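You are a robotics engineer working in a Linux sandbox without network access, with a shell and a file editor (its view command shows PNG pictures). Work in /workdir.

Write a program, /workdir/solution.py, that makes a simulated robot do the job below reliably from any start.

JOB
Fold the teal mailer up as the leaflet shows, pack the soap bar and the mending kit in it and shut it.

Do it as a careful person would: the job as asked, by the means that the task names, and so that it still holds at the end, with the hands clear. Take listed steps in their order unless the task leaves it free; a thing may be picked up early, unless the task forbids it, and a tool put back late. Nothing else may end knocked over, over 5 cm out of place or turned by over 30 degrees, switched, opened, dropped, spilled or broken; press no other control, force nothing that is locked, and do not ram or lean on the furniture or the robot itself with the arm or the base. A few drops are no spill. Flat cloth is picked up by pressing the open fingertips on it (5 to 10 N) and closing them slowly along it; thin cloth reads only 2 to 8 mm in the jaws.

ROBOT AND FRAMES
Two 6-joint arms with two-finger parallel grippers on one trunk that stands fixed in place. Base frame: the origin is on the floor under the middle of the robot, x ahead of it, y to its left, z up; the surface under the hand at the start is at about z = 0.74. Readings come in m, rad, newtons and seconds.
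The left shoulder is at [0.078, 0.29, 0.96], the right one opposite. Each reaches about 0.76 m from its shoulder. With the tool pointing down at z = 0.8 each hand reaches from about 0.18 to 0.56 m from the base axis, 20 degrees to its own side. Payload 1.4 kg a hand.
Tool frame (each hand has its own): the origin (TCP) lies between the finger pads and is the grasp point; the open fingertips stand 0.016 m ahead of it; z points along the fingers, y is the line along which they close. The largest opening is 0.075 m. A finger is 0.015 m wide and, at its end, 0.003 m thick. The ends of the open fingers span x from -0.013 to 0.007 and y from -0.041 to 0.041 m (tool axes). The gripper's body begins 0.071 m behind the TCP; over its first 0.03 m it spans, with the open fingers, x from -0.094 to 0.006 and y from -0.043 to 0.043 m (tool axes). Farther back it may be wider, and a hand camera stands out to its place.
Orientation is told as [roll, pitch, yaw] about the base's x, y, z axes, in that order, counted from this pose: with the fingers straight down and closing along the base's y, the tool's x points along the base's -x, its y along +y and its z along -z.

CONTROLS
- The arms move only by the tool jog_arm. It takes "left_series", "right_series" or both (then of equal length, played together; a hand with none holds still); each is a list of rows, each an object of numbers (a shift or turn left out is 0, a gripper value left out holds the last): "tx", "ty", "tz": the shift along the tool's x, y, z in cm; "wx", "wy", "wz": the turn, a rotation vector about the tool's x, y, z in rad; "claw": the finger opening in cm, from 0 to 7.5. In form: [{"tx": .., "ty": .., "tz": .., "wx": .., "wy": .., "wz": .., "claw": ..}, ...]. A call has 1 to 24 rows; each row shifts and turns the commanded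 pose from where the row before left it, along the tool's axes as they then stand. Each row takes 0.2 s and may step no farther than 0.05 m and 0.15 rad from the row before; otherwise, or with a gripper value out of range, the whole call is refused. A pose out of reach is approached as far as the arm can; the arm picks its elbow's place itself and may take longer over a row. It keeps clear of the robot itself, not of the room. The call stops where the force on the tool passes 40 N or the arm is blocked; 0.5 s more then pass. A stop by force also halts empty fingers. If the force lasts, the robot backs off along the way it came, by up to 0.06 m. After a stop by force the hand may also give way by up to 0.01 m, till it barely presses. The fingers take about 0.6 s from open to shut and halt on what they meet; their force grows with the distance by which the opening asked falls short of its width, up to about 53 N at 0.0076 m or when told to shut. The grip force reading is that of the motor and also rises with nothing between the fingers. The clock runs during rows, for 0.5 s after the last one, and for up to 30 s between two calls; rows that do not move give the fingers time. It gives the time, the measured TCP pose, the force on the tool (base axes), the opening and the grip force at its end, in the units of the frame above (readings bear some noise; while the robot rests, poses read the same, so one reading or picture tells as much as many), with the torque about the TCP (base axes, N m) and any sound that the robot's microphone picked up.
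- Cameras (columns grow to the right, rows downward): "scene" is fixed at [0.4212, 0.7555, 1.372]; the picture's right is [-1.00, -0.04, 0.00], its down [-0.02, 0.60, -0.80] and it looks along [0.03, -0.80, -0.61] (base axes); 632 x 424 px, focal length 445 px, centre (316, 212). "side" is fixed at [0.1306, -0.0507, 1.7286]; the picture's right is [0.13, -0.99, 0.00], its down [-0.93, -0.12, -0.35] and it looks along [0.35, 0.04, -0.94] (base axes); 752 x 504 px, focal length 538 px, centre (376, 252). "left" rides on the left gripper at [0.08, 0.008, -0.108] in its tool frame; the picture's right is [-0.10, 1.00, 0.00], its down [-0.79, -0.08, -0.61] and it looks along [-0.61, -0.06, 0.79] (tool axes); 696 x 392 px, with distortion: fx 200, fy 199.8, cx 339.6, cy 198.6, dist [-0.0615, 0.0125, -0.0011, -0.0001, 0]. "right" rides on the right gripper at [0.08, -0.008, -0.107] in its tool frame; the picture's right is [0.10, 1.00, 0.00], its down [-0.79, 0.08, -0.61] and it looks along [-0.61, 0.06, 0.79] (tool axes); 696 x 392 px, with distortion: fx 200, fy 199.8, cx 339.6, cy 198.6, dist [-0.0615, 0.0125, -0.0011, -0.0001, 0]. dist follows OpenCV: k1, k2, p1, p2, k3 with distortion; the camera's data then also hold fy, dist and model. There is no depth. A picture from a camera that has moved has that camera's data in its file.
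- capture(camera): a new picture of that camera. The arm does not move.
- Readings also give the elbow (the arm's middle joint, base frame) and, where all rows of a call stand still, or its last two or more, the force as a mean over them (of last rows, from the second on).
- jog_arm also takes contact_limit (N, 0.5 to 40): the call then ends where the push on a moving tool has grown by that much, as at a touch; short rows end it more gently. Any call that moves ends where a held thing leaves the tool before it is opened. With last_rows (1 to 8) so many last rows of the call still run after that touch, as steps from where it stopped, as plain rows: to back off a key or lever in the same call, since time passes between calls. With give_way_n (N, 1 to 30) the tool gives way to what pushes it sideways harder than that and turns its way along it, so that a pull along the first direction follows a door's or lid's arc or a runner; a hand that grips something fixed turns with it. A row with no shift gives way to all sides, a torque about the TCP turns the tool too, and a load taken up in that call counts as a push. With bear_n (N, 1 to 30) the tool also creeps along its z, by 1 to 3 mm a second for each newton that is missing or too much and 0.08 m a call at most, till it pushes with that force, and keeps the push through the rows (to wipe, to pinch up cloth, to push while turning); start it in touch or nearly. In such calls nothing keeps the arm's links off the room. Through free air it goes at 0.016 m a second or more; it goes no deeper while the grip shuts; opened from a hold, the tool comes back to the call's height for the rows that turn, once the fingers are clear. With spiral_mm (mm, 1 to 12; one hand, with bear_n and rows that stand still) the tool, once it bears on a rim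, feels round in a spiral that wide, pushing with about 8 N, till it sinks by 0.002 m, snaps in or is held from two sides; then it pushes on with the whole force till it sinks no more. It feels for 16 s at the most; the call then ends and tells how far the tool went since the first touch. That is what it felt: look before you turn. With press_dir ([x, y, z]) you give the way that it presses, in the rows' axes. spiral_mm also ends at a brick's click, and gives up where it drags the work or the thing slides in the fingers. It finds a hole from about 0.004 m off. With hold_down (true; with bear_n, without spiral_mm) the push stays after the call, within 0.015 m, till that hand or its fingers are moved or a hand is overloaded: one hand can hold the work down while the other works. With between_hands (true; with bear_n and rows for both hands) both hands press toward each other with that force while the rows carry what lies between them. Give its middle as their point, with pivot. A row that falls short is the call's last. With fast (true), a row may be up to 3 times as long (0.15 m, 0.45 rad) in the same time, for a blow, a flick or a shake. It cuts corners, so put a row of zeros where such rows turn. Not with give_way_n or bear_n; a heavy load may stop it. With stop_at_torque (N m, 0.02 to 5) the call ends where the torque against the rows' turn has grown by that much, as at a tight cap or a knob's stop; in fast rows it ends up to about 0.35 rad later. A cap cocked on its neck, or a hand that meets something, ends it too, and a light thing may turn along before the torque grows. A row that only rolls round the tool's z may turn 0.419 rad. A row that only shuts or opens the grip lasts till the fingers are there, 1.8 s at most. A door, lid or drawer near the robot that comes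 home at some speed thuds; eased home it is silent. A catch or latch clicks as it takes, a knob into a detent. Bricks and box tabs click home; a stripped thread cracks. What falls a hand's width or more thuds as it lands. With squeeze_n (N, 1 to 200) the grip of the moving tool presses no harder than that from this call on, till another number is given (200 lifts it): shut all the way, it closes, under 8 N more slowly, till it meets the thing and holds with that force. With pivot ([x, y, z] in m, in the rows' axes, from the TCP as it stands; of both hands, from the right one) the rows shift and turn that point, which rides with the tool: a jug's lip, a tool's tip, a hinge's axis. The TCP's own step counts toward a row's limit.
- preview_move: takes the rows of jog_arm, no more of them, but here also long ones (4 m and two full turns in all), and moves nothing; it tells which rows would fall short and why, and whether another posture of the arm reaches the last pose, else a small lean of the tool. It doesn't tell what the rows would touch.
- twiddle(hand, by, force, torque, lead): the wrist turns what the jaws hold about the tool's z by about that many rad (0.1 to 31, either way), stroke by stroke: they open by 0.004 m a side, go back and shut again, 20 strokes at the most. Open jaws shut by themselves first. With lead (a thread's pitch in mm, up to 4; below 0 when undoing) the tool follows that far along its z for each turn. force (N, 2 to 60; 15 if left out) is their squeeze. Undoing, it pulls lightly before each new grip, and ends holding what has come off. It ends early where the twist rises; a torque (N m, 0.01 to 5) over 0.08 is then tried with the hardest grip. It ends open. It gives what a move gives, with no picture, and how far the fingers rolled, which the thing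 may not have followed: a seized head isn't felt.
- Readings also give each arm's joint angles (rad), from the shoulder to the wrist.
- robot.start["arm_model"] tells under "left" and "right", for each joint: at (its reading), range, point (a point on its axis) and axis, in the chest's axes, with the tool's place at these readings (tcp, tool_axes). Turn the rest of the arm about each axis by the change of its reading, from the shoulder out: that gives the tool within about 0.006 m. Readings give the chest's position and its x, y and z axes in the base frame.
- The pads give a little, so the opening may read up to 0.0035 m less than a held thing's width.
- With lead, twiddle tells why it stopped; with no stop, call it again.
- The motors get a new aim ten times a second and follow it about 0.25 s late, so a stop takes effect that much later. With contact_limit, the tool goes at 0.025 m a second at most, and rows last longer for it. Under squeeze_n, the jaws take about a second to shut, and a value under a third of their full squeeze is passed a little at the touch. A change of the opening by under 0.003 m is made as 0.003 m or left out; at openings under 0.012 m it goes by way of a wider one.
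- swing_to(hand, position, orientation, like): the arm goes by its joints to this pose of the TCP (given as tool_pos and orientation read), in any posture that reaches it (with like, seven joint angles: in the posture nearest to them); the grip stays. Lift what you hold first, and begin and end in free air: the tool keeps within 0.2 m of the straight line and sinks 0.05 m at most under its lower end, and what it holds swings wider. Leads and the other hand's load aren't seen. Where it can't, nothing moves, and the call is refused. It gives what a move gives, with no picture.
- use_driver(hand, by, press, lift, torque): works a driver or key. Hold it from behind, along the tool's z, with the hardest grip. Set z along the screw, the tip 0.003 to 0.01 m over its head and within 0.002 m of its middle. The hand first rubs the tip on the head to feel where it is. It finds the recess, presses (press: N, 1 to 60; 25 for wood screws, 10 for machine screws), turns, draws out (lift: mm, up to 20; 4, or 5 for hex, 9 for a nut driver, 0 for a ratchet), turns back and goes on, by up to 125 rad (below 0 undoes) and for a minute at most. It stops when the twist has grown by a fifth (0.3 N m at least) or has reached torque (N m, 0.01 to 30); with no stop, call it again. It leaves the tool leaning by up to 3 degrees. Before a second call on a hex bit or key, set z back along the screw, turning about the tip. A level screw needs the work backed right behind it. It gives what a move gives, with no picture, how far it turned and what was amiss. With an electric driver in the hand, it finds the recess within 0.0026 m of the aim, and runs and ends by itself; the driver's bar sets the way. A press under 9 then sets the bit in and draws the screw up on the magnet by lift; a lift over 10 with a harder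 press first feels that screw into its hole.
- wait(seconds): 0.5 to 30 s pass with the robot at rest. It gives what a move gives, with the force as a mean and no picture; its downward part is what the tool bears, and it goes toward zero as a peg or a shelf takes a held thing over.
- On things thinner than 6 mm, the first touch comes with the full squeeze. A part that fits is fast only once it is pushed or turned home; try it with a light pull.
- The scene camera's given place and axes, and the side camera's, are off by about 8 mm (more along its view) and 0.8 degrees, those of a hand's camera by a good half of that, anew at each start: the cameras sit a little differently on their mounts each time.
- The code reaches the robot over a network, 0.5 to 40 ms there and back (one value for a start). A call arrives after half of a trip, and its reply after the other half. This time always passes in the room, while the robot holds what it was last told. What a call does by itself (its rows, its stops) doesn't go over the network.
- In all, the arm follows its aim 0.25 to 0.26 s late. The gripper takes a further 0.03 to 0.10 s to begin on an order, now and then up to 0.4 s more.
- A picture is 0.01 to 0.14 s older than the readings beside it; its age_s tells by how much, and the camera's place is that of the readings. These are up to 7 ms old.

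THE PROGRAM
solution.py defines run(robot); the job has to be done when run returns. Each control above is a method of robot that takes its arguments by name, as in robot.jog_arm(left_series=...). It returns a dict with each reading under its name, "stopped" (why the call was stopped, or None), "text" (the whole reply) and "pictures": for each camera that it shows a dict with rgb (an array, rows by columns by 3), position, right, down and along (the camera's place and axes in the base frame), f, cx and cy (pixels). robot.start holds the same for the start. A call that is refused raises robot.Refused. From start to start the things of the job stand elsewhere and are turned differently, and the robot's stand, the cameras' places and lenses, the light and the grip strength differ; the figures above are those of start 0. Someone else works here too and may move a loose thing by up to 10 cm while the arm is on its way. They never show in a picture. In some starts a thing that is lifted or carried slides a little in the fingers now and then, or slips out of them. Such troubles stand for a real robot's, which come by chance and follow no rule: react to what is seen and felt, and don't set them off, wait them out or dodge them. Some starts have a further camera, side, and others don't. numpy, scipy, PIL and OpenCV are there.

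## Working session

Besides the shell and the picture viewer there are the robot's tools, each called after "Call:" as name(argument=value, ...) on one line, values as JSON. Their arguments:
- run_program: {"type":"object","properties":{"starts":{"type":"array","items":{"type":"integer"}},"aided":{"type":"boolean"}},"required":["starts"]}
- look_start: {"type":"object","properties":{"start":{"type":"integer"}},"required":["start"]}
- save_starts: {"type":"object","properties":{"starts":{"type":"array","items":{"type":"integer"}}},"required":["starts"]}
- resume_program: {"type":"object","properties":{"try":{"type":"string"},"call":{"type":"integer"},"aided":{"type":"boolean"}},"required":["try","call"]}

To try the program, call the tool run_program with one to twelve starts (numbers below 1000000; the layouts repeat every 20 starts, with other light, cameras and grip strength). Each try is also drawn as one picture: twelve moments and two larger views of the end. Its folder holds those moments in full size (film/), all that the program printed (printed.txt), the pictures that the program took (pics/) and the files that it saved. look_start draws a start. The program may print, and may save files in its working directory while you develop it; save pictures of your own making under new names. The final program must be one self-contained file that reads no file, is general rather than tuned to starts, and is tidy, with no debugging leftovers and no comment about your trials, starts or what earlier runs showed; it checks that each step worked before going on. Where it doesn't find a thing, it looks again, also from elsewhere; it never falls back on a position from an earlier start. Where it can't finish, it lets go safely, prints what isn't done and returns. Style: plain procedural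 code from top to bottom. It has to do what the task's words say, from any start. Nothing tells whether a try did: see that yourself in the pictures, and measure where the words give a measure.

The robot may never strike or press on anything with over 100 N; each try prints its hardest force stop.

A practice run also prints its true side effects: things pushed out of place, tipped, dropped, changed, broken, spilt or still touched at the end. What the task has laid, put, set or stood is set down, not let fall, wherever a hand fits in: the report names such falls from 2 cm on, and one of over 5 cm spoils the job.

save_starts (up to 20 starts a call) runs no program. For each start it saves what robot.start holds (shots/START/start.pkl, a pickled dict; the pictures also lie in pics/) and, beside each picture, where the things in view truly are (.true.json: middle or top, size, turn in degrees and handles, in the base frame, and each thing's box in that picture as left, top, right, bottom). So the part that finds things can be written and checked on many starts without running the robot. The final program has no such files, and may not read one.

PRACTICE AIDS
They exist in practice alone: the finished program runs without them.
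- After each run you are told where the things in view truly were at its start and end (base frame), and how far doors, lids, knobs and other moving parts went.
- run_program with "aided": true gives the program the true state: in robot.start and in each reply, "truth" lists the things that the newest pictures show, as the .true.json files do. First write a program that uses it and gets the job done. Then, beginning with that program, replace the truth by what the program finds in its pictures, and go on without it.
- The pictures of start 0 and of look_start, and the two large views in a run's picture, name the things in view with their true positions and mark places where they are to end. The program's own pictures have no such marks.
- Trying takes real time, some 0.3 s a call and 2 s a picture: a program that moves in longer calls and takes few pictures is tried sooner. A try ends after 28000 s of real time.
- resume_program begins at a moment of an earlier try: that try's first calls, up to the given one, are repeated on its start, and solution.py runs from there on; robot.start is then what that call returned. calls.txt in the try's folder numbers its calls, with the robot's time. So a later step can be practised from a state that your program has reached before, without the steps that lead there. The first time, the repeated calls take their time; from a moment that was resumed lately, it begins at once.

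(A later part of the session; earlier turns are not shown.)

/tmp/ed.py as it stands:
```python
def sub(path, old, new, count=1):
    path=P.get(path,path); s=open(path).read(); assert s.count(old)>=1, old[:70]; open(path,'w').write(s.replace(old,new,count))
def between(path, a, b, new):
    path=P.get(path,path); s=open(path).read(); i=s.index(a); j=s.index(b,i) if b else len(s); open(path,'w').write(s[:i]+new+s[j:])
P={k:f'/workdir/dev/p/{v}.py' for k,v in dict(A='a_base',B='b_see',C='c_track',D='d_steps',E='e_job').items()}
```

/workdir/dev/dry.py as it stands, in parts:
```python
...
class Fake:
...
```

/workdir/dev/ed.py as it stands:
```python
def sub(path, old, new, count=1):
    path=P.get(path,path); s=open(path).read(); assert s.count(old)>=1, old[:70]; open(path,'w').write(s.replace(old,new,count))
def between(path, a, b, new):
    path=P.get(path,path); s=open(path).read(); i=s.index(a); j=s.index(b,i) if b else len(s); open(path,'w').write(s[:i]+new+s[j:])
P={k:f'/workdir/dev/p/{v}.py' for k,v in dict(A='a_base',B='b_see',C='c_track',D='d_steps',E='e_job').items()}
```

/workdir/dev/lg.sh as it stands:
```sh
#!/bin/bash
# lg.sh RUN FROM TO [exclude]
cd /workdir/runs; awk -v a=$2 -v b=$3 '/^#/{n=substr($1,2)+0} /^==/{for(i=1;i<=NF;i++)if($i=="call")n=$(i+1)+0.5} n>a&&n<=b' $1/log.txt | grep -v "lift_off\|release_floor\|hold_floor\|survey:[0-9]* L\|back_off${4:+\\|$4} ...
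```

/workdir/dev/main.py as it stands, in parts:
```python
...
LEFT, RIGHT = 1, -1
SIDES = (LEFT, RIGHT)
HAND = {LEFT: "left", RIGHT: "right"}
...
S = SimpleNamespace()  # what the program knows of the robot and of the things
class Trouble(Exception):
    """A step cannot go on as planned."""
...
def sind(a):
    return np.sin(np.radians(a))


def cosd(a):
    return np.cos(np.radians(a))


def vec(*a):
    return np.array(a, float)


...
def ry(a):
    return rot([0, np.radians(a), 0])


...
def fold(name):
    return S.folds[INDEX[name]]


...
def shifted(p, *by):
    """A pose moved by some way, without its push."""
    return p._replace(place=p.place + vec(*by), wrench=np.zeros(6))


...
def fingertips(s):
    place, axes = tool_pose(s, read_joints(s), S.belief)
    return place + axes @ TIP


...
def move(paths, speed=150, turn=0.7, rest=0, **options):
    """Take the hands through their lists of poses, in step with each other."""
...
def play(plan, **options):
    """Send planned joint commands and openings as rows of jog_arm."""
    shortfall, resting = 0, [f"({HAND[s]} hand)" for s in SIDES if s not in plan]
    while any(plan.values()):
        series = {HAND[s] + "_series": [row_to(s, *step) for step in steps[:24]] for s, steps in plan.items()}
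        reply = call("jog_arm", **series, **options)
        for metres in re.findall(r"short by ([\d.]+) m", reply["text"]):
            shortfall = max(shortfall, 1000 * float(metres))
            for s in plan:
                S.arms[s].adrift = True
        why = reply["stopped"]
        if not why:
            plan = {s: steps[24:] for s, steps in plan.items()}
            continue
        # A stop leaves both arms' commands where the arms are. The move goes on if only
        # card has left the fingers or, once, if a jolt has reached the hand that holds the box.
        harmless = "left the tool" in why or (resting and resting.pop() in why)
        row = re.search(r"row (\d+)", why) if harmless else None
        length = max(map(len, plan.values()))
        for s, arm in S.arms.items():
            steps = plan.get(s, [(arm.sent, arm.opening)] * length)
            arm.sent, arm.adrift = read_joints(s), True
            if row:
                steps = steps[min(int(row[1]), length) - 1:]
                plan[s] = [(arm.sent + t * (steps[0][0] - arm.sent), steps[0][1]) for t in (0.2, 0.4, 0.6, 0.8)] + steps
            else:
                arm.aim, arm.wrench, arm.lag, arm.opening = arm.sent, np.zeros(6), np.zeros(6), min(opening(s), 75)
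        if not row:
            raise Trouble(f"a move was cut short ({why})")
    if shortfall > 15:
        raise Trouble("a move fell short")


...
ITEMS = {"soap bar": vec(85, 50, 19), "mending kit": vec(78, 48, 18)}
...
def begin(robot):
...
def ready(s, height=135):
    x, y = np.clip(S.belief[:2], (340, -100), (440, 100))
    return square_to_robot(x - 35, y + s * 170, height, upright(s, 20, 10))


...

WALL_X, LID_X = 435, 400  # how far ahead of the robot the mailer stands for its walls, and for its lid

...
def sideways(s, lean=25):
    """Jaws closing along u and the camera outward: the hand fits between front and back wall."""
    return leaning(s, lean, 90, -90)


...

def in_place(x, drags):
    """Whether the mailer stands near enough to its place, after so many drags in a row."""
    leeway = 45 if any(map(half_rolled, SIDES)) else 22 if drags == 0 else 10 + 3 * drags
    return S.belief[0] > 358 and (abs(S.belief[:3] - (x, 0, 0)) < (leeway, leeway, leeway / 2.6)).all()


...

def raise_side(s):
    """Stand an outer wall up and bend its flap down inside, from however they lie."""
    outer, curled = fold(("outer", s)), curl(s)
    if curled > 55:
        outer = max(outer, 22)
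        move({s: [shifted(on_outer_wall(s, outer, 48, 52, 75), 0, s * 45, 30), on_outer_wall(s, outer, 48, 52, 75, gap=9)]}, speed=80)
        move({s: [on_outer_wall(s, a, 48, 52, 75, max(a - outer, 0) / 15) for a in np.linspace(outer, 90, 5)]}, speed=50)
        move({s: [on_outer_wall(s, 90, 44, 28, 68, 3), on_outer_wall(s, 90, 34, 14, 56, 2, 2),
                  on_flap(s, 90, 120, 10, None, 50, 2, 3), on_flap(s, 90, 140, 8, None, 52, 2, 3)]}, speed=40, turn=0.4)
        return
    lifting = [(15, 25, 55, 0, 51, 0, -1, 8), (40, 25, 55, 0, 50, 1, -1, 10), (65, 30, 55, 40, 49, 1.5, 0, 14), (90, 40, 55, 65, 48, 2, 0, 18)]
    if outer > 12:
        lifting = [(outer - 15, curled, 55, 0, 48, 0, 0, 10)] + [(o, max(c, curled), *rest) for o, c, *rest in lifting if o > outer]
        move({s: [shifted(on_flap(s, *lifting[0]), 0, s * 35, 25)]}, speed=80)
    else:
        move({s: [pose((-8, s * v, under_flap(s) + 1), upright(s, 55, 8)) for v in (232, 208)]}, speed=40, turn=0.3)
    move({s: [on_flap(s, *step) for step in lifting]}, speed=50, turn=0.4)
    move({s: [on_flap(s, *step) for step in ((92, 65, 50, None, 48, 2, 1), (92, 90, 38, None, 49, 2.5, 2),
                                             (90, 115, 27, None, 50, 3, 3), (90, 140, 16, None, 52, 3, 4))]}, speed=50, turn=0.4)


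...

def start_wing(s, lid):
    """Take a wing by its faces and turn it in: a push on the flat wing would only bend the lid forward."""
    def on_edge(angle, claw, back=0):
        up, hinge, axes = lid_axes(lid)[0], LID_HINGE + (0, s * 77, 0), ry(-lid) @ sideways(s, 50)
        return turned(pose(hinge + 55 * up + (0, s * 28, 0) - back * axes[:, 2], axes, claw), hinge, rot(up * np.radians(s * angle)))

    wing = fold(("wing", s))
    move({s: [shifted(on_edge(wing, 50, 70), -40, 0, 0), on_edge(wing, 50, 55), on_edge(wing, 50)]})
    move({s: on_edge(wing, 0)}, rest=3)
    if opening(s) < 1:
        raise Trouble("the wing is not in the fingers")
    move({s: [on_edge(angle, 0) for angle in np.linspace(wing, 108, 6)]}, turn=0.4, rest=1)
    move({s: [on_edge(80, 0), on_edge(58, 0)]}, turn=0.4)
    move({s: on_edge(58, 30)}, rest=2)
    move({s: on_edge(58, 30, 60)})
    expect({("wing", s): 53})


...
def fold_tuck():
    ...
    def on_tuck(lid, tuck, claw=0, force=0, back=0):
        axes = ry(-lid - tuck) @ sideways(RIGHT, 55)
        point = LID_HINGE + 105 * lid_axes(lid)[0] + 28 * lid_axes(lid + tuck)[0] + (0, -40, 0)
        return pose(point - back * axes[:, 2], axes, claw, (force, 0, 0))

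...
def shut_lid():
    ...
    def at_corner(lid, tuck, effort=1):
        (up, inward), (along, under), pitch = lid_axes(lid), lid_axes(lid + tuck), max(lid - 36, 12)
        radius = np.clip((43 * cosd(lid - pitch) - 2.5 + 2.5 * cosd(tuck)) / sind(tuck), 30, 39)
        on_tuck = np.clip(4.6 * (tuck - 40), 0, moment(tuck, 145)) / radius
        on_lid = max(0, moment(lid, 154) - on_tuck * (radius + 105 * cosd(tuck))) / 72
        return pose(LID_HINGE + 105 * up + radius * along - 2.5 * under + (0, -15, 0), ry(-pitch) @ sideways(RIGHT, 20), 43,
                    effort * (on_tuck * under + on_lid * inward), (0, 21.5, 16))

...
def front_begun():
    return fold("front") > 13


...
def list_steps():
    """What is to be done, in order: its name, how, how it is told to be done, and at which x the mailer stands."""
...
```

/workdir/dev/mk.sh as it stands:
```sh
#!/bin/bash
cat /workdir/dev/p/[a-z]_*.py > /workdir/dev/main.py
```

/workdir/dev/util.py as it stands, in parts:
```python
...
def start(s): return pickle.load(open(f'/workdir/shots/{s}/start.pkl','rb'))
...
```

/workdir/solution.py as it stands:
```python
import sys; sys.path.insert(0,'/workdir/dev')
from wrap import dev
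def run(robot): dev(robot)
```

```bash
cd /workdir/dev; grep -B3 -A2 "would meet" /workdir/runs/099*/log.txt | cut -c15-190 | grep -v "^$" | head -30; ./lg.sh 099_start13 244 253; echo; ./lg.sh 099_start13 268 282; for d in /workdir/runs/099*; do grep -m1 -A1 "bear_down:871" $d/log.txt | grep -v "!" | head -1 | cut -c1-120; done
```

```text
099_start11/log.txt-#64 release_flap:1000 R-10,-240,96 e1,0,1 F0,0,-1 o50.0 |  | -1,-3,35,0 t13
099_start11/log.txt-#65 start_back_wall:1038 R-27,-133,117 e-2,-3,-3 F0,0,1 |  | -1,-3,35,0 t13
099_start11/log.txt-#66 bear_down:870 R-11,-13,23 e4,3,9 F1,1,-3 | F=8 B=9 lid=2 Lw=14 | 3,-2,20,-2 t13
099_start11/log.txt:#67 ! bear_down:871 right hand out of reach, approached as far as the arm can: row 7 (row 7: the arm would meet the robot's body; short by 0.007 m and
099_start11/log.txt-#67 bear_down:871 R-12,-14,3 e3,1,0 F-1,0,-17 | F=1 B=17 lid=5 Lw=46 | 5,-2,1,-3
099_start11/log.txt-#68 start_back_wall:1041 L61,47,66 e8,2,9 F-4,-2,-3 | B=91 lid=-0 Lw=22 | 5,-3,1,-3
099_start23/log.txt-#74 release_flap:1000 R-9,-239,96 e1,1,1 F0,0,-1 o49.6 |  | -8,-1,36,-1 t14
099_start23/log.txt-#75 start_back_wall:1038 R-22,-132,120 e3,-2,0 F0,1,-3 |  | -8,-1,36,-1 t14
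099_start23/log.txt-#76 bear_down:870 R-11,-14,21 e4,1,7 F0,0,-2 | F=9 B=8 lid=2 Lw=12 | -4,-1,22,-3 t14
099_start23/log.txt:#77 ! bear_down:871 right hand out of reach, approached as far as the arm can: row 8 (row 8: the arm would meet the robot's body; short by 0.004 m and
099_start23/log.txt-#77 bear_down:871 R-12,-17,2 e3,-2,-1 F-1,0,-17 | F=1 B=19 lid=5 Lw=45 | -1,-2,1,-4
099_start23/log.txt-#78 start_back_wall:1041 L64,46,71 e12,1,14 F-4,-2,-3 | B=95 lid=-2 Lw=21 | -1,-2,1,-4
099_start7/log.txt-#74 release_flap:1000 R-10,-240,95 e0,0,0 F0,0,0 o49.9 |  | -2,4,41,1 t15
099_start7/log.txt-#75 start_back_wall:1038 R-26,-131,120 e-1,-1,0 F0,0,0 |  | -2,4,41,1 t15
099_start7/log.txt-#76 bear_down:870 R-10,-12,18 e5,3,4 F0,0,-1 | F=11 B=9 lid=2 Lw=14 Ro=0 | 3,6,20,-2 t14
099_start7/log.txt:#77 ! bear_down:871 right hand out of reach, approached as far as the arm can: row 8 (row 8: the arm would meet the robot's body; short by 0.008 m and
099_start7/log.txt-#77 bear_down:871 R-12,-16,2 e3,-1,-1 F-1,0,-18 | F=1 B=21 lid=5 Lw=44 | 7,4,1,-4
099_start7/log.txt-#78 start_back_wall:1041 L66,46,70 e13,1,13 F-5,-2,-4 | B=99 lid=-3 Lw=20 | 8,3,1,-4
099_start9/log.txt-#89 release_flap:1000 R-11,-239,96 e0,1,1 F0,0,0 o49.6 |  | 0,3,41,2 t15
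099_start9/log.txt-#90 start_back_wall:1038 R-26,-131,120 e-1,-1,0 F0,0,-1 |  | 0,3,41,2 t15
099_start9/log.txt-#91 bear_down:870 R-11,-13,21 e4,2,7 F0,0,-3 | F=9 B=7 Lw=12 | 3,4,24,-1 t15
099_start9/log.txt:#92 ! bear_down:871 right hand out of reach, approached as far as the arm can: row 8 (row 8: the arm would meet the robot's body; short by 0.01 m and 
099_start9/log.txt-#92 bear_down:871 R-12,-15,1 e3,0,-2 F-1,0,-18 | F=1 B=21 lid=5 Lw=43 | 8,3,1,-3
099_start9/log.txt-#93 start_back_wall:1041 L67,47,72 e14,2,15 F-5,-2,-4 | B=98 lid=-2 Lw=20 | 8,2,1,-3
== locking the right side call 244 t=462
#246 bear_down:870 L4,43,13 e-1,2,-1 F0,0,0 | -1,-9,1,-1
#247 bear_down:871 L0,45,0 e-5,5,-3 F0,0,-18 | -1,-9,1,-1
#248 lock_side:1244 R-7,-239,28 e1,-1,-2 F0,0,1 | -1,-9,1,-1
#249 LOOK glance:808<lock_side:1246 182/241 at 441,-4,1 d1,-1,0 err -2,-8,1,-1 | Rt=15(10) Ri=9(14) 
#250 raise_side:1204 R-9,-209,9 e-1,-1,-2 F0,0,0 | -2,-8,1,-1
#251 raise_side:1205 R-8,-72,91 e0,3,9 F1,3,-2 o65.5 | Ro=90 Rt=4 Ri=8 | -2,-8,1,-1
#252 raise_side:1206 R-4,-64,66 e4,5,44 F9,10,-25 o44.5 | Rt=8 Ri=10 Rfe=111 Rbe=111 | 1,-5,1,0
#253 lock_side:1251 R-3,-70,65 e5,6,46 F8,6,-25 o31.1 | Rfe=108 Rbe=108 | 1,-5,1,0

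#274 LOOK survey:794<recover:1574 417/587 at 442,5,2 d1,9,2 err -1,-9,1,-1 | Ro=-0(49) Rt=15(10) Ri=9(14) 
#274 REVIEW 513/601 | Ro=49(49) 4.2s
== locking the right side call 274 t=509
#276 bear_down:870 L4,40,13 e0,0,-1 F0,0,1 | -1,-9,1,-1
#277 bear_down:871 L-1,44,-1 e-6,4,-4 F0,0,-17 | -1,-9,1,-1
#278 lock_side:1244 R-8,-240,83 e0,-2,-2 F0,1,0 | -1,-9,1,-1
#279 LOOK glance:808<lock_side:1246 197/249 at 442,4,2 d0,-1,0 err -1,-8,1,-1 | Rt=15(10) Ri=8(14) 
#280 raise_side:1202 R-8,-208,105 e0,-1,-2 F0,0,0 | -1,-8,1,-1
#281 raise_side:1205 R-11,-72,83 e-3,2,1 F1,2,-1 o65.0 | Ro=90 Rt=18 Ri=22 | -1,-8,1,-1
#282 raise_side:1206 R-7,-68,23 e1,1,0 F0,3,-5 o45.4 | Rt=99 Ri=37 | -1,-8,1,-1
#67 bear_down:871 R-12,-14,3 e3,1,0 F-1,0,-17 | F=1 B=17 lid=5 Lw=46 | 5,-2,1,-3
#87 bear_down:871 R-12,-16,2 e3,-1,-1 F-1,0,-18 | F=1 B=20 lid=5 Lw=44 | 4,-13,1,-4
#62 bear_down:871 R-13,-16,0 e2,-1,-3 F-1,0,-17 | F=1 B=20 lid=4 Lw=43 | 10,-7,1,-5
#77 bear_down:871 R-14,-18,-1 e1,-3,-4 F-1,0,-16 | F=1 B=15 lid=6 Lw=42 | 0,-15,1,-3
#87 bear_down:871 R-17,-20,3 e-2,-5,0 F0,0,-20 | B=12 Lo=1 Lw=14 | 21,-11,8,-9 t7
#67 bear_down:871 R-13,-18,2 e2,-4,-1 F-1,0,-18 | F=1 B=18 lid=4 Lw=43 | 1,-15,1,-7
#67 bear_down:871 R-11,-15,1 e4,0,-2 F-1,0,-17 | F=1 B=20 lid=5 Lw=45 | -2,-4,1,-2
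#77 bear_down:871 R-15,-16,0 e1,-1,-3 F-1,0,-17 | F=1 B=20 lid=5 Lw=46 | 2,1,1,-2
#77 bear_down:871 R-14,-15,0 e1,0,-3 F-1,0,-17 | F=1 B=20 lid=5 Lw=44 | 2,-1,1,-2
#77 bear_down:871 R-12,-17,2 e3,-2,-1 F-1,0,-17 | F=1 B=19 lid=5 Lw=45 | -1,-2,1,-4
#77 bear_down:871 R-12,-16,2 e3,-1,-1 F-1,0,-18 | F=1 B=21 lid=5 Lw=44 | 7,4,1,-4
#92 bear_down:871 R-12,-15,1 e3,0,-2 F-1,0,-18 | F=1 B=21 lid=5 Lw=43 | 8,3,1,-3
```

```bash
cd /workdir/dev; cat > an_side.py <<'EOF'
import re,glob,sys,numpy as np
from main import *
for f in sorted(glob.glob(f'/workdir/runs/{sys.argv[1]}*/log.txt')):
    st={}; out=[]
    for l in open(f):
        if 'LOOK' in l or 'REVIEW' in l: continue
        for k,v in re.findall(r' ([LR][oti])=(-?\d+)',l): st[k]=float(v)
        m=re.match(r'#\d+ raise_side:(\d+) ([LR])(\S+) e(\S+) F(\S+) o([\d.]+)',l)
        if m:
            h=m[2]; s=1 if h=='L' else -1; p=vec(*m[3].split(',')); o=float(m[6]); tilt=55 if o>55 else 16
            tip=vec(s*p[1]-o/2*cosd(tilt)*1.0,p[2]+o/2*sind(tilt)); O,T,I=(st.get(h+k,0) for k in 'oti')
            a=vec(88,1.5)+63.4*vec(cosd(O),sind(O))+6.6*vec(cosd(O+T),sind(O+T)); d=vec(cosd(O+T+I),sind(O+T+I)); n=vec(d[1],-d[0])
            out.append(f"{h}:{O:.0f},{T:.0f},{I:.0f} r{(tip-a)@d:.0f} g{(tip-a)@n:.0f}")
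    print(f.split('/')[3],' | '.join(out))
EOF
python an_side.py 099
```

```text
099_start11 L:90,26,15 r51 g2 | L:90,94,46 r49 g4 | R:90,29,13 r49 g4 | R:90,99,42 r50 g1
099_start13 L:90,28,11 r53 g2 | L:90,98,39 r48 g2 | R:90,4,8 r52 g-24 | R:90,8,10 r14 g-42 | R:90,18,22 r50 g-0 | R:90,99,37 r49 g1
099_start14 L:90,25,17 r49 g1 | L:90,99,42 r53 g4 | R:90,25,15 r50 g2 | R:90,99,37 r48 g1
099_start16 L:90,27,13 r51 g1 | L:90,94,44 r50 g3 | R:90,27,13 r50 g2 | R:90,99,38 r51 g1
099_start18 L:90,25,14 r51 g0 | L:90,98,42 r52 g3 | R:90,22,20 r50 g1 | R:90,99,39 r50 g2
099_start19 L:90,26,14 r50 g3 | L:90,92,47 r51 g3 | R:90,23,16 r49 g1 | R:90,99,40 r50 g1
099_start20 L:90,26,14 r51 g1 | L:90,94,45 r51 g4 | R:90,29,10 r51 g2 | R:90,99,39 r48 g1
099_start21 L:90,28,11 r53 g0 | L:90,92,46 r49 g4 | R:90,28,11 r51 g2 | R:90,99,38 r47 g1
099_start22 L:90,19,22 r52 g2 | L:90,98,41 r48 g2 | R:90,26,13 r52 g1 | R:90,99,40 r48 g2
099_start23 L:90,20,20 r50 g2 | L:90,95,45 r50 g3 | R:90,26,12 r52 g1 | R:90,99,38 r48 g1
099_start7 L:90,25,14 r52 g2 | L:90,99,42 r49 g4 | R:90,22,18 r50 g2 | R:90,99,40 r50 g3
099_start9 L:90,22,17 r51 g1 | L:90,98,41 r52 g3 | R:90,25,12 r52 g0 | R:90,99,37 r49 g1
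```

```bash
cd /workdir/dev; cat > corner.py <<'EOF'
"""reach misses per step for corner placements"""
import sys, main as M, util, numpy as np, dry, itertools, collections
from main import *
def go(dx,dy,dyaw,res):
    st=util.start(4); f=dry.Fake(st); begin(f); S.belief[:3]=390,0,0; S.flat_x=390; S.items={k:vec(420,s*380,0) for k,s in zip(ITEMS,SIDES)}
    M.take=lambda c:SimpleNamespace(side=c); M.glance=lambda *a,**k:None; M.holding=lambda *a:True; M.shows_in_box=lambda *a:False
    M.spot_item=lambda v,k,floor=0:(0.01 if not floor else 1,S.items[k].copy()); S.views=[None]
    def jf(s,place,axes,near):
        q,miss=dry.jf0(s,place,axes,near); fr=sys._getframe(1)
        if fr.f_code.co_name=='move' and miss>2.5:
            g=fr.f_back; k=f'{g.f_code.co_name}:{g.f_lineno}'+(f'<{g.f_back.f_code.co_name}' if g.f_code.co_name in('bear_down','lift_off','carry','tip_blank','steer') else '')+HAND[s][0]; res[k][dx,dy,dyaw]=max(res[k].get((dx,dy,dyaw),0),round(miss))
        return q,0
    M.joints_for=jf; M.find_item=lambda n:S.items[n]; S.views=[]
    for what,action,done,x in list_steps():
        if not x: continue
        S.belief[:3]=x+dx,dy,dyaw; move({s:ready(s) for s in SIDES})
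        if 'locking' in what: S.clicks=2
        action()
res=collections.defaultdict(dict)
for c in eval(sys.argv[1]): go(*c,res)
for k,v in res.items(): print(k,' '.join(f'{a[0]},{a[1]},{a[2]}={m}' for a,m in v.items()))
EOF
time python corner.py "[(0,0,0),(22,0,0),(22,22,8),(22,-22,-8),(22,22,-8),(22,-22,8),(-22,0,0),(10,0,8),(10,0,-8)]"
```

```text
  ROW start_wing:1451<fold_wing:1476 {'tx': -0.25216290879016867, 'ty': -0.8030096972903186, 'tz': 3.117029352950077, 'wx': 0.09441833714984248, 'wy': 0.08694568316105625, 'wz': 0.4354938983887727, 'claw': 5.0}
  ROW start_wing:1455<fold_wing:1476 {'tx': 1.5992154123334752, 'ty': 0.7645212344563845, 'tz': -0.3493311061814185, 'wx': -0.14602381806572945, 'wy': -0.05697382519903081, 'wz': -0.3332962329928071, 'claw': 0.0}
  ROW shut_lid:1530 {'tx': 0.47339836240318556, 'ty': -1.093306875647806, 'tz': 0.4471074043281497, 'wx': -0.021081642026279025, 'wy': -0.05271856086476002, 'wz': -0.17189774882801076, 'claw': 4.3}
  ROW shut_lid:1530 {'tx': 0.2072639295064987, 'ty': -0.10398642697772406, 'tz': 2.0106573274755957, 'wx': 0.03730798541917633, 'wy': 0.05578433415949977, 'wz': 0.14928722004388387, 'claw': 4.3}
  ROW shut_lid:1530 {'tx': -0.2724916600763545, 'ty': -1.4204276737057104, 'tz': 0.6421833753626914, 'wx': 0.10732820757507902, 'wy': 0.04051019078591592, 'wz': 0.22547598207717567, 'claw': 4.3}
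  ROW shut_lid:1530 {'tx': 0.809286685822517, 'ty': 0.5329035454790783, 'tz': -0.061472066715796095, 'wx': -0.10248755280318768, 'wy': -0.04329632264825921, 'wz': -0.22639207803322645, 'claw': 4.3}
  ROW shut_lid:1530 {'tx': -0.2092799804688616, 'ty': -1.2947441671264508, 'tz': 0.5967616979049375, 'wx': 0.08988875881650406, 'wy': 0.029409966217746917, 'wz': 0.17221199730804743, 'claw': 4.3}
  ROW shut_lid:1530 {'tx': 0.705097201238664, 'ty': 0.45029781861582424, 'tz': -0.0137832262632895, 'wx': -0.084411905287992, 'wy': -0.03272122833822127, 'wz': -0.173191422828156, 'claw': 4.3}
shut_lid:1530r 22,0,0=3 22,22,8=6 22,-22,8=8 10,0,8=6
start_wing:1451r 22,22,8=19 22,-22,8=3
start_wing:1452r 22,22,8=16
start_wing:1455r 22,22,8=16
fold_tuck:1499r 22,22,8=8 22,-22,8=3 10,0,8=3
fold_tuck:1500r 22,22,8=8
real	1m32.602s
user	1m31.054s
sys	0m0.325s
```

```bash
cd /workdir/dev; python - <<'EOF'
from ed import *
sub('D','WALL_X, LID_X = 435, 400','WALL_X, LID_X = 435, 390')
sub('D','        start_wing(s, lid)\n','        start_wing(s, max(lid, -10))\n')
sub('D','''    move({s: [shifted(on_edge(wing, 50, 70), -40, 0, 0), on_edge(wing, 50, 55), on_edge(wing, 50)]})''','''    move({s: [shifted(on_edge(wing, 60, 70), -40, 0, 0), on_edge(wing, 60, 55), on_edge(wing, 60)]})''')
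sub('D','axes = ry(-lid - tuck) @ sideways(RIGHT, 55)','axes = ry(-max(lid + tuck, 0)) @ sideways(RIGHT, 55)')
sub('D','max(lid - 36, 12)','max(lid - 36, 20)')
sub('D','''[(15, 25, 55, 0, 51, 0, -1, 8), (40, 25, 55, 0, 50, 1, -1, 10), (65, 30, 55, 40, 49, 1.5, 0, 14), (90, 40, 55, 65, 48, 2, 0, 18)]''',
'''[(15, 25, 55, 0, 49, 0, -1, 8), (40, 25, 55, 0, 46, 1, -1, 10), (65, 30, 55, 40, 44, 1.5, 0, 14), (90, 40, 55, 65, 45, 2, 0, 18)]''')
sub('D','(92, 65, 50, None, 48, 2, 1)','(92, 65, 50, None, 47, 2, 1)')
sub('D','''        raise_side(s)
''','''        raise_side(s)
        if fingertips(s)[2] > 50:
            raise Trouble("the inner wall has not gone down")
''')
sub('E','return fold("front") > 13','return fold("front") > 13 and fold("back") > 45')
sub('A','if shortfall > 15:','if shortfall > 22:')
sub('A','resting = 0, [f"({HAND[s]} hand)" for s in SIDES if s not in plan]','resting = 0, [f"({HAND[s]} hand)" for s in SIDES if s not in plan] * 2')
sub('A','or, once, if a jolt','or, twice at most, if a jolt')
sub('D','''def in_place(x, drags):
    """Whether the mailer stands near enough to its place, after so many drags in a row."""
    leeway = 45 if any(map(half_rolled, SIDES)) else 22 if drags == 0 else 10 + 3 * drags
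''','''def in_place(x, drags, tries):
    """Whether the mailer stands near enough to its place, after so many drags in a row and tries of the step."""
    leeway = 45 if any(map(half_rolled, SIDES)) else 22 if drags == 0 and tries < 2 else 10 + 3 * drags
''')
sub('E','in_place(x, drags)','in_place(x, drags, tries[what])')
EOF
./mk.sh; time python corner.py "[(40,0,0),(40,22,8),(40,-22,-8),(40,22,-8),(40,-22,8),(-35,0,8),(-35,0,-8)]" | grep -v ROW
```

```text
fold_wing:1480r 40,22,8=11
fold_wing:1480l 40,-22,-8=9
real	1m1.589s
user	1m1.067s
sys	0m0.203s
```

```bash
cd /workdir/dev; cp main.py /workdir/solution.py; cp main.py v1.py; grep -h "left the tool" /workdir/runs/099*/log.txt | awk '{print $3}' | sort | uniq -c
```

```text
     21 latch_side:1220
```

Call:
run_program(starts=[1004,2005,3006,4008,5010,6012,7015,8017,9013,10001,11002,12003])

```text
start 1004: the program ran to its end; ended at 759 s after 403 calls; force stops 0; side effects: none; picture: runs/100_start1004/film.png
truly, at the start (base frame, m): teal mailer middle [0.276, 0.015, 0.741], turned -106.0 degrees; soap bar middle [0.396, 0.37, 0.749], turned -13.0 degrees; teal mailer inside top [0.28, 0.014, 0.743], turned -106.0 degrees; mending kit middle [0.326, -0.274, 0.749], turned -30.0 degrees; teal mailer left wall top middle [0.319, 0.164, 0.741], turned to 0.0 degrees (shut 90.0, open 0.0); teal mailer left inner wall middle [0.328, 0.197, 0.741], turned to 0.0 degrees (shut 90.0, open 0.0); teal mailer left outer wall middle [0.309, 0.13, 0.741], turned to -0.0 degrees (shut 90.0, open 0.0); teal mailer left front ear middle [0.225, 0.143, 0.741], turned to -0.0 degrees (shut 90.0, open 0.0); teal mailer right outer wall middle [0.244, -0.1, 0.741], turned to -0.0 degrees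 (shut 90.0, open 0.0); teal mailer right wall top middle [0.234, -0.134, 0.741], turned to 0.0 degrees (shut 90.0, open 0.0); teal mailer right back ear middle [0.328, -0.113, 0.741], turned to 0.0 degrees (shut 90.0, open 0.0); teal mailer right inner wall middle [0.225, -0.167, 0.741], turned to 0.0 degrees (shut 90.0, open 0.0); teal mailer left back ear middle [0.387, 0.096, 0.741], turned to 0.0 degrees (shut 90.0, open 0.0); teal mailer right front ear middle [0.166, -0.067, 0.741], turned to -0.0 degrees (shut 90.0, open 0.0); teal mailer back wall middle [0.359, -0.009, 0.741], turned to -0.0 degrees (shut 90.0, open 0.0); teal mailer front wall middle [0.195, 0.038, 0.741], turned to 0.0 degrees (shut 90.0, open 0.0)
truly, at the end (base frame, m): teal mailer middle [0.404, -0.007, 0.741], turned -92.0 degrees; teal mailer inside top [0.408, -0.007, 0.743], turned -92.0 degrees; mending kit middle [0.403, -0.038, 0.752], turned -2.0 degrees; teal mailer right wall top middle [0.401, -0.092, 0.805], turned to 82.7 degrees (shut 90.0, open 0.0); teal mailer left wall top middle [0.406, 0.078, 0.805], turned to 80.4 degrees (shut 90.0, open 0.0); teal mailer right front ear middle [0.371, -0.091, 0.772], turned to 89.5 degrees (shut 90.0, open 0.0); teal mailer right outer wall middle [0.401, -0.095, 0.773], turned to 89.6 degrees (shut 90.0, open 0.0); teal mailer left front ear middle [0.376, 0.079, 0.772], turned to 89.5 degrees (shut 90.0, open 0.0); teal mailer left outer wall middle [0.406, 0.082, 0.773], turned to 89.6 degrees (shut 90.0, open 0.0); teal mailer right inner wall middle [0.402, -0.088, 0.774], turned to 96.6 degrees (shut 90.0, open 0.0); teal mailer right lid wing middle [0.403, -0.083, 0.779], turned to 92.4 degrees (shut 90.0, open 0.0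); teal mailer left inner wall middle [0.406, 0.074, 0.775], turned to 98.9 degrees (shut 90.0, open 0.0); teal mailer left lid wing middle [0.407, 0.069, 0.779], turned to 92.3 degrees (shut 90.0, open 0.0); teal mailer left back ear middle [0.436, 0.077, 0.771], turned to 89.5 degrees (shut 90.0, open 0.0); teal mailer lid middle [0.404, -0.007, 0.802], turned to 91.3 degrees (shut 90.0, open 0.0); teal mailer front wall middle [0.349, -0.005, 0.773], turned to 89.2 degrees (shut 90.0, open 0.0)
truly, parts that move: teal mailer left wall top turns from 90 (shut) to 0 (open) degrees: 0 at the start, 0 to 96.3 on the way, 80.4 at the end; teal mailer left inner wall turns from 90 (shut) to 0 (open) degrees: 0 at the start, 0 to 111.1 on the way, 98.9 at the end; teal mailer left outer wall turns from 90 (shut) to 0 (open) degrees: -0 at the start, -1.4 to 90.4 on the way, 89.6 at the end; teal mailer left front ear turns from 90 (shut) to 0 (open) degrees: -0 at the start, -69.7 to 168.2 on the way, 89.5 at the end; teal mailer right outer wall turns from 90 (shut) to 0 (open) degrees: -0 at the start, -0.1 to 90.4 on the way, 89.6 at the end; teal mailer right wall top turns from 90 (shut) to 0 (open) degrees: 0 at the start, 0 to 99.4 on the way, 82.7 at the end; teal mailer right back ear turns from 90 (shut) to 0 (open) degrees: 0 at the start, -58.2 to 172 on the way, 89.5 at the end; teal mailer right inner wall turns from 90 (shut) to 0 (open) degrees: 0 at the start, 0 to 100.8 on the way, 96.6 at the end
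The mailer is folded, packed and shut.

start 2005: the program ran to its end; ended at 837 s after 428 calls; force stops 1, the hardest at 40 N; side effects: none; picture: runs/100_start2005/film.png
truly, at the start (base frame, m): teal mailer middle [0.294, -0.078, 0.741], turned -84.0 degrees; soap bar middle [0.379, 0.27, 0.749], turned -45.0 degrees; teal mailer inside top [0.298, -0.077, 0.743], turned -84.0 degrees; mending kit middle [0.303, -0.382, 0.749], turned -108.0 degrees; teal mailer left wall top middle [0.278, 0.077, 0.741], turned to 0.0 degrees (shut 90.0, open 0.0); teal mailer left outer wall middle [0.282, 0.042, 0.741], turned to -0.0 degrees (shut 90.0, open 0.0); teal mailer left back ear middle [0.367, 0.039, 0.741], turned to 0.0 degrees (shut 90.0, open 0.0); teal mailer left inner wall middle [0.275, 0.111, 0.741], turned to 0.0 degrees (shut 90.0, open 0.0); teal mailer left front ear middle [0.199, 0.022, 0.741], turned to -0.0 degrees (shut 90.0, open 0.0); teal mailer left lid wing middle [0.452, 0.039, 0.741], turned to 0.0 degrees (shut 90.0, open 0.0); teal mailer back wall middle [0.379, -0.069, 0.741], turned to -0.0 degrees (shut 90.0, open 0.0); teal mailer right wall top middle [0.309, -0.232, 0.741], turned to 0.0 degrees (shut 90.0, open 0.0); teal mailer right inner wall middle [0.313, -0.266, 0.741], turned to 0.0 degrees (shut 90.0, open 0.0); teal mailer right outer wall middle [0.306, -0.197, 0.741], turned to -0.0 degrees (shut 90.0, open 0.0); teal mailer right back ear middle [0.389, -0.177, 0.741], turned to 0.0 degrees (shut 90.0, open 0.0); teal mailer lid middle [0.462, -0.06, 0.741], turned to -0.0 degrees (shut 90.0, open 0.0)
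truly, at the end (base frame, m): teal mailer middle [0.394, 0.006, 0.741], turned -92.0 degrees; teal mailer inside top [0.398, 0.006, 0.743], turned -92.0 degrees; mending kit middle [0.392, -0.026, 0.752], turned -2.0 degrees; teal mailer right wall top middle [0.391, -0.079, 0.805], turned to 81.9 degrees (shut 90.0, open 0.0); teal mailer left wall top middle [0.397, 0.091, 0.805], turned to 80.2 degrees (shut 90.0, open 0.0); teal mailer right outer wall middle [0.391, -0.082, 0.773], turned to 89.6 degrees (shut 90.0, open 0.0); teal mailer right front ear middle [0.36, -0.078, 0.772], turned to 89.5 degrees (shut 90.0, open 0.0); teal mailer left front ear middle [0.366, 0.092, 0.772], turned to 89.5 degrees (shut 90.0, open 0.0); teal mailer right inner wall middle [0.391, -0.075, 0.774], turned to 97.4 degrees (shut 90.0, open 0.0); teal mailer right lid wing middle [0.392, -0.07, 0.779], turned to 92.6 degrees (shut 90.0, open 0.0); teal mailer left outer wall middle [0.397, 0.094, 0.773], turned to 89.6 degrees (shut 90.0, open 0.0); teal mailer left inner wall middle [0.397, 0.087, 0.775], turned to 99.0 degrees (shut 90.0, open 0.0); teal mailer left lid wing middle [0.397, 0.079, 0.779], turned to 100.5 degrees (shut 90.0, open 0.0); teal mailer left back ear middle [0.426, 0.09, 0.771], turned to 89.5 degrees (shut 90.0, open 0.0); teal mailer lid middle [0.394, 0.006, 0.802], turned to 91.3 degrees (shut 90.0, open 0.0); teal mailer front wall middle [0.339, 0.008, 0.773], turned to 89.2 degrees (shut 90.0, open 0.0)
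truly, parts that move: teal mailer left wall top turns from 90 (shut) to 0 (open) degrees: 0 at the start, 0 to 96.1 on the way, 80.2 at the end; teal mailer left outer wall turns from 90 (shut) to 0 (open) degrees: -0 at the start, -5.4 to 90.4 on the way, 89.6 at the end; teal mailer left back ear turns from 90 (shut) to 0 (open) degrees: 0 at the start, -77.1 to 172 on the way, 89.5 at the end; teal mailer left inner wall turns from 90 (shut) to 0 (open) degrees: 0 at the start, 0 to 111.2 on the way, 99 at the end; teal mailer left front ear turns from 90 (shut) to 0 (open) degrees: -0 at the start, -78.1 to 163.8 on the way, 89.5 at the end; teal mailer left lid wing turns from 90 (shut) to 0 (open) degrees: 0 at the start, 0 to 172 on the way, 100.5 at the end; teal mailer back wall turns from 90 (shut) to 0 (open) degrees: -0 at the start, -2.7 to 161.3 on the way, 91.2 at the end; teal mailer right wall top turns from 90 (shut) to 0 (open) degrees: 0 at the start, 0 to 99.4 on the way, 81.9 at the end
The mailer is folded, packed and shut.

start 3006: the program ran to its end; ended at 825 s after 430 calls; force stops 0; side effects: none; picture: runs/100_start3006/film.png
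truly, at the start (base frame, m): teal mailer middle [0.34, 0.062, 0.741], turned -104.0 degrees; soap bar middle [0.439, 0.362, 0.749], turned -117.0 degrees; teal mailer inside top [0.344, 0.062, 0.743], turned -104.0 degrees; mending kit middle [0.438, -0.394, 0.749], turned 64.0 degrees; teal mailer left outer wall middle [0.369, 0.179, 0.741], turned to -0.0 degrees (shut 90.0, open 0.0); teal mailer left wall top middle [0.378, 0.213, 0.741], turned to 0.0 degrees (shut 90.0, open 0.0); teal mailer left front ear middle [0.285, 0.188, 0.741], turned to -0.0 degrees (shut 90.0, open 0.0); teal mailer left inner wall middle [0.386, 0.246, 0.741], turned to 0.0 degrees (shut 90.0, open 0.0); teal mailer left back ear middle [0.448, 0.148, 0.741], turned to 0.0 degrees (shut 90.0, open 0.0); teal mailer front wall middle [0.258, 0.083, 0.741], turned to 0.0 degrees (shut 90.0, open 0.0); teal mailer back wall middle [0.423, 0.042, 0.741], turned to -0.0 degrees (shut 90.0, open 0.0); teal mailer left lid wing middle [0.529, 0.119, 0.741], turned to 0.0 degrees (shut 90.0, open 0.0); teal mailer lid middle [0.505, 0.022, 0.741], turned to -0.0 degrees (shut 90.0, open 0.0); teal mailer right front ear middle [0.232, -0.023, 0.741], turned to -0.0 degrees (shut 90.0, open 0.0); teal mailer right outer wall middle [0.311, -0.054, 0.741], turned to -0.0 degrees (shut 90.0, open 0.0); teal mailer right back ear middle [0.396, -0.063, 0.741], turned to 0.0 degrees (shut 90.0, open 0.0)
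truly, at the end (base frame, m): teal mailer middle [0.386, 0.001, 0.741], turned -91.0 degrees; soap bar middle [0.391, 0.029, 0.752], turned 179.0 degrees; teal mailer inside top [0.39, 0.001, 0.743], turned -91.0 degrees; mending kit middle [0.388, -0.029, 0.752], turned -1.0 degrees; teal mailer right wall top middle [0.385, -0.084, 0.805], turned to 83.4 degrees (shut 90.0, open 0.0); teal mailer left wall top middle [0.388, 0.086, 0.805], turned to 80.6 degrees (shut 90.0, open 0.0); teal mailer right front ear middle [0.354, -0.083, 0.772], turned to 89.5 degrees (shut 90.0, open 0.0); teal mailer right outer wall middle [0.385, -0.087, 0.773], turned to 89.6 degrees (shut 90.0, open 0.0); teal mailer right lid wing middle [0.386, -0.075, 0.779], turned to 91.8 degrees (shut 90.0, open 0.0); teal mailer right inner wall middle [0.385, -0.08, 0.774], turned to 95.9 degrees (shut 90.0, open 0.0); teal mailer left front ear middle [0.358, 0.087, 0.772], turned to 89.5 degrees (shut 90.0, open 0.0); teal mailer left outer wall middle [0.388, 0.09, 0.773], turned to 89.6 degrees (shut 90.0, open 0.0); teal mailer left inner wall middle [0.388, 0.083, 0.775], turned to 98.6 degrees (shut 90.0, open 0.0); teal mailer left lid wing middle [0.389, 0.077, 0.779], turned to 91.9 degrees (shut 90.0, open 0.0); teal mailer right back ear middle [0.414, -0.084, 0.771], turned to 89.5 degrees (shut 90.0, open 0.0); teal mailer left back ear middle [0.418, 0.086, 0.771], turned to 89.5 degrees (shut 90.0, open 0.0)
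truly, parts that move: teal mailer left outer wall turns from 90 (shut) to 0 (open) degrees: -0 at the start, -5 to 90.4 on the way, 89.6 at the end; teal mailer left wall top turns from 90 (shut) to 0 (open) degrees: 0 at the start, 0 to 95 on the way, 80.6 at the end; teal mailer left front ear turns from 90 (shut) to 0 (open) degrees: -0 at the start, -77.3 to 169 on the way, 89.5 at the end; teal mailer left inner wall turns from 90 (shut) to 0 (open) degrees: 0 at the start, 0 to 111 on the way, 98.6 at the end; teal mailer left back ear turns from 90 (shut) to 0 (open) degrees: 0 at the start, -76.2 to 172 on the way, 89.5 at the end; teal mailer front wall turns from 90 (shut) to 0 (open) degrees: 0 at the start, 0 to 161.5 on the way, 89.2 at the end; teal mailer back wall turns from 90 (shut) to 0 (open) degrees: -0 at the start, -0.4 to 161.2 on the way, 91.2 at the end; teal mailer left lid wing turns from 90 (shut) to 0 (open) degrees: 0 at the start, 0 to 172 on the way, 91.9 at the end
The mailer is folded, packed and shut.

start 4008: the program ran to its end; ended at 788 s after 428 calls; force stops 0; side effects: none; picture: runs/100_start4008/film.png
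truly, at the start (base frame, m): teal mailer middle [0.351, 0.05, 0.741], turned -69.0 degrees; soap bar middle [0.454, 0.414, 0.749], turned 111.0 degrees; teal mailer inside top [0.355, 0.051, 0.743], turned -69.0 degrees; mending kit middle [0.421, -0.242, 0.749], turned -20.0 degrees; teal mailer left outer wall middle [0.309, 0.162, 0.741], turned to -0.0 degrees (shut 90.0, open 0.0); teal mailer left wall top middle [0.297, 0.195, 0.741], turned to 0.0 degrees (shut 90.0, open 0.0); teal mailer left back ear middle [0.392, 0.181, 0.741], turned to 0.0 degrees (shut 90.0, open 0.0); teal mailer left inner wall middle [0.284, 0.227, 0.741], turned to 0.0 degrees (shut 90.0, open 0.0); teal mailer right front ear middle [0.311, -0.082, 0.741], turned to -0.0 degrees (shut 90.0, open 0.0); teal mailer left front ear middle [0.234, 0.122, 0.741], turned to -0.0 degrees (shut 90.0, open 0.0); teal mailer left lid wing middle [0.475, 0.204, 0.741], turned to 0.0 degrees (shut 90.0, open 0.0); teal mailer front wall middle [0.272, 0.02, 0.741], turned to 0.0 degrees (shut 90.0, open 0.0); teal mailer back wall middle [0.432, 0.08, 0.741], turned to -0.0 degrees (shut 90.0, open 0.0); teal mailer right outer wall middle [0.394, -0.062, 0.741], turned to -0.0 degrees (shut 90.0, open 0.0); teal mailer right wall top middle [0.406, -0.095, 0.741], turned to 0.0 degrees (shut 90.0, open 0.0); teal mailer lid middle [0.51, 0.11, 0.741], turned to -0.0 degrees (shut 90.0, open 0.0)
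truly, at the end (base frame, m): teal mailer middle [0.403, 0.004, 0.741], turned -90.0 degrees; soap bar middle [0.41, 0.033, 0.752], turned -179.0 degrees; mending kit middle [0.405, -0.028, 0.752], turned 1.0 degrees; teal mailer right wall top middle [0.404, -0.081, 0.805], turned to 83.0 degrees (shut 90.0, open 0.0); teal mailer left wall top middle [0.403, 0.089, 0.805], turned to 80.6 degrees (shut 90.0, open 0.0); teal mailer right front ear middle [0.373, -0.081, 0.772], turned to 89.5 degrees (shut 90.0, open 0.0); teal mailer right outer wall middle [0.404, -0.084, 0.773], turned to 89.6 degrees (shut 90.0, open 0.0); teal mailer left front ear middle [0.372, 0.089, 0.772], turned to 89.5 degrees (shut 90.0, open 0.0); teal mailer right lid wing middle [0.405, -0.072, 0.779], turned to 91.5 degrees (shut 90.0, open 0.0); teal mailer right inner wall middle [0.404, -0.077, 0.774], turned to 96.3 degrees (shut 90.0, open 0.0); teal mailer left outer wall middle [0.403, 0.093, 0.773], turned to 89.6 degrees (shut 90.0, open 0.0); teal mailer left inner wall middle [0.403, 0.086, 0.775], turned to 98.7 degrees (shut 90.0, open 0.0); teal mailer left lid wing middle [0.404, 0.081, 0.779], turned to 91.8 degrees (shut 90.0, open 0.0); teal mailer left back ear middle [0.432, 0.09, 0.771], turned to 89.5 degrees (shut 90.0, open 0.0); teal mailer lid middle [0.404, 0.004, 0.802], turned to 91.3 degrees (shut 90.0, open 0.0); teal mailer front wall middle [0.349, 0.004, 0.773], turned to 89.2 degrees (shut 90.0, open 0.0)
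truly, parts that move: teal mailer left outer wall turns from 90 (shut) to 0 (open) degrees: -0 at the start, -0.4 to 90.4 on the way, 89.6 at the end; teal mailer left wall top turns from 90 (shut) to 0 (open) degrees: 0 at the start, 0 to 98 on the way, 80.6 at the end; teal mailer left back ear turns from 90 (shut) to 0 (open) degrees: 0 at the start, -77.9 to 172 on the way, 89.5 at the end; teal mailer left inner wall turns from 90 (shut) to 0 (open) degrees: 0 at the start, 0 to 109.9 on the way, 98.7 at the end; teal mailer right front ear turns from 90 (shut) to 0 (open) degrees: -0 at the start, -77.7 to 172 on the way, 89.5 at the end; teal mailer left front ear turns from 90 (shut) to 0 (open) degrees: -0 at the start, -77.7 to 162.6 on the way, 89.5 at the end; teal mailer left lid wing turns from 90 (shut) to 0 (open) degrees: 0 at the start, 0 to 172 on the way, 91.8 at the end; teal mailer front wall turns from 90 (shut) to 0 (open) degrees: 0 at the start, 0 to 161.5 on the way, 89.2 at the end
Trouble with folding the left wing: a move was cut short (stopped in row 2 (left hand): the arm was blocked (hand on the other arm); the commanded pose is now the measured one).
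The mailer is folded, packed and shut.

start 5010: the program ran to its end; ended at 790 s after 420 calls; force stops 0; side effects: none; picture: runs/100_start5010/film.png
truly, at the start (base frame, m): teal mailer middle [0.4, -0.009, 0.741], turned -28.0 degrees; soap bar middle [0.391, 0.327, 0.749], turned -91.0 degrees; teal mailer inside top [0.402, -0.005, 0.743], turned -28.0 degrees; mending kit middle [0.493, -0.361, 0.749], turned -144.0 degrees; teal mailer left back ear middle [0.343, 0.116, 0.741], turned to 0.0 degrees (shut 90.0, open 0.0); teal mailer left wall top middle [0.263, 0.063, 0.741], turned to -0.0 degrees (shut 90.0, open 0.0); teal mailer front wall middle [0.361, -0.084, 0.741], turned to 0.0 degrees (shut 90.0, open 0.0); teal mailer left outer wall middle [0.294, 0.047, 0.741], turned to -0.0 degrees (shut 90.0, open 0.0); teal mailer left inner wall middle [0.233, 0.078, 0.741], turned to -0.0 degrees (shut 90.0, open 0.0); teal mailer left lid wing middle [0.39, 0.188, 0.741], turned to 0.0 degrees (shut 90.0, open 0.0); teal mailer right front ear middle [0.458, -0.134, 0.741], turned to -0.0 degrees (shut 90.0, open 0.0); teal mailer back wall middle [0.44, 0.067, 0.741], turned to -0.0 degrees (shut 90.0, open 0.0); teal mailer left front ear middle [0.265, -0.033, 0.741], turned to -0.0 degrees (shut 90.0, open 0.0); teal mailer lid middle [0.479, 0.141, 0.741], turned to -0.0 degrees (shut 90.0, open 0.0); teal mailer right outer wall middle [0.507, -0.064, 0.741], turned to -0.0 degrees (shut 90.0, open 0.0); teal mailer right wall top middle [0.538, -0.08, 0.741], turned to 0.0 degrees (shut 90.0, open 0.0)
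truly, at the end (base frame, m): teal mailer middle [0.398, -0.004, 0.741], turned -93.0 degrees; teal mailer inside top [0.402, -0.004, 0.743], turned -93.0 degrees; mending kit middle [0.396, -0.036, 0.752], turned 177.0 degrees; teal mailer right wall top middle [0.393, -0.089, 0.805], turned to 81.3 degrees (shut 90.0, open 0.0); teal mailer left wall top middle [0.403, 0.081, 0.805], turned to 81.1 degrees (shut 90.0, open 0.0); teal mailer left front ear middle [0.372, 0.083, 0.772], turned to 89.5 degrees (shut 90.0, open 0.0); teal mailer right outer wall middle [0.393, -0.092, 0.773], turned to 89.6 degrees (shut 90.0, open 0.0); teal mailer left outer wall middle [0.403, 0.084, 0.773], turned to 89.6 degrees (shut 90.0, open 0.0); teal mailer right inner wall middle [0.394, -0.085, 0.775], turned to 98.0 degrees (shut 90.0, open 0.0); teal mailer right lid wing middle [0.395, -0.08, 0.779], turned to 91.9 degrees (shut 90.0, open 0.0); teal mailer left inner wall middle [0.403, 0.077, 0.775], turned to 98.2 degrees (shut 90.0, open 0.0); teal mailer left lid wing middle [0.404, 0.072, 0.779], turned to 92.5 degrees (shut 90.0, open 0.0); teal mailer right back ear middle [0.423, -0.091, 0.771], turned to 89.5 degrees (shut 90.0, open 0.0); teal mailer left back ear middle [0.432, 0.079, 0.771], turned to 89.5 degrees (shut 90.0, open 0.0); teal mailer lid middle [0.398, -0.004, 0.802], turned to 91.3 degrees (shut 90.0, open 0.0); teal mailer front wall middle [0.344, -0.001, 0.773], turned to 89.2 degrees (shut 90.0, open 0.0)
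truly, parts that move: teal mailer left back ear turns from 90 (shut) to 0 (open) degrees: 0 at the start, -77.8 to 172 on the way, 89.5 at the end; teal mailer left wall top turns from 90 (shut) to 0 (open) degrees: -0 at the start, -0 to 98.2 on the way, 81.1 at the end; teal mailer front wall turns from 90 (shut) to 0 (open) degrees: 0 at the start, 0 to 161.4 on the way, 89.2 at the end; teal mailer left outer wall turns from 90 (shut) to 0 (open) degrees: -0 at the start, -0.5 to 90.4 on the way, 89.6 at the end; teal mailer left inner wall turns from 90 (shut) to 0 (open) degrees: -0 at the start, -0 to 110.6 on the way, 98.2 at the end; teal mailer left lid wing turns from 90 (shut) to 0 (open) degrees: 0 at the start, 0 to 172 on the way, 92.5 at the end; teal mailer right front ear turns from 90 (shut) to 0 (open) degrees: -0 at the start, -77.3 to 171.3 on the way, 89.5 at the end; teal mailer back wall turns from 90 (shut) to 0 (open) degrees: -0 at the start, -0.4 to 161.4 on the way, 91.2 at the end
The mailer is folded, packed and shut.

start 6012: the program ran to its end; ended at 751 s after 398 calls; force stops 0; side effects: none; picture: runs/100_start6012/film.png
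truly, at the start (base frame, m): teal mailer middle [0.472, -0.063, 0.741], turned -75.0 degrees; soap bar middle [0.442, 0.32, 0.749], turned -138.0 degrees; teal mailer inside top [0.476, -0.062, 0.743], turned -75.0 degrees; mending kit middle [0.466, -0.373, 0.749], turned -140.0 degrees; striped t-shirt middle [0.568, -0.71, 0.772], its own corners (two of the hem, then the upper outer ends) [[0.489, -0.715, 0.741], [0.561, -0.706, 0.741], [0.618, -0.809, 0.741], [0.514, -0.634, 0.741]], the middle of its top edge [0.652, -0.733, 0.745], 20% lying open; teal mailer left inner wall middle [0.424, 0.12, 0.741], turned to 0.0 degrees (shut 90.0, open 0.0); teal mailer right inner wall middle [0.519, -0.246, 0.741], turned to 0.0 degrees (shut 90.0, open 0.0)
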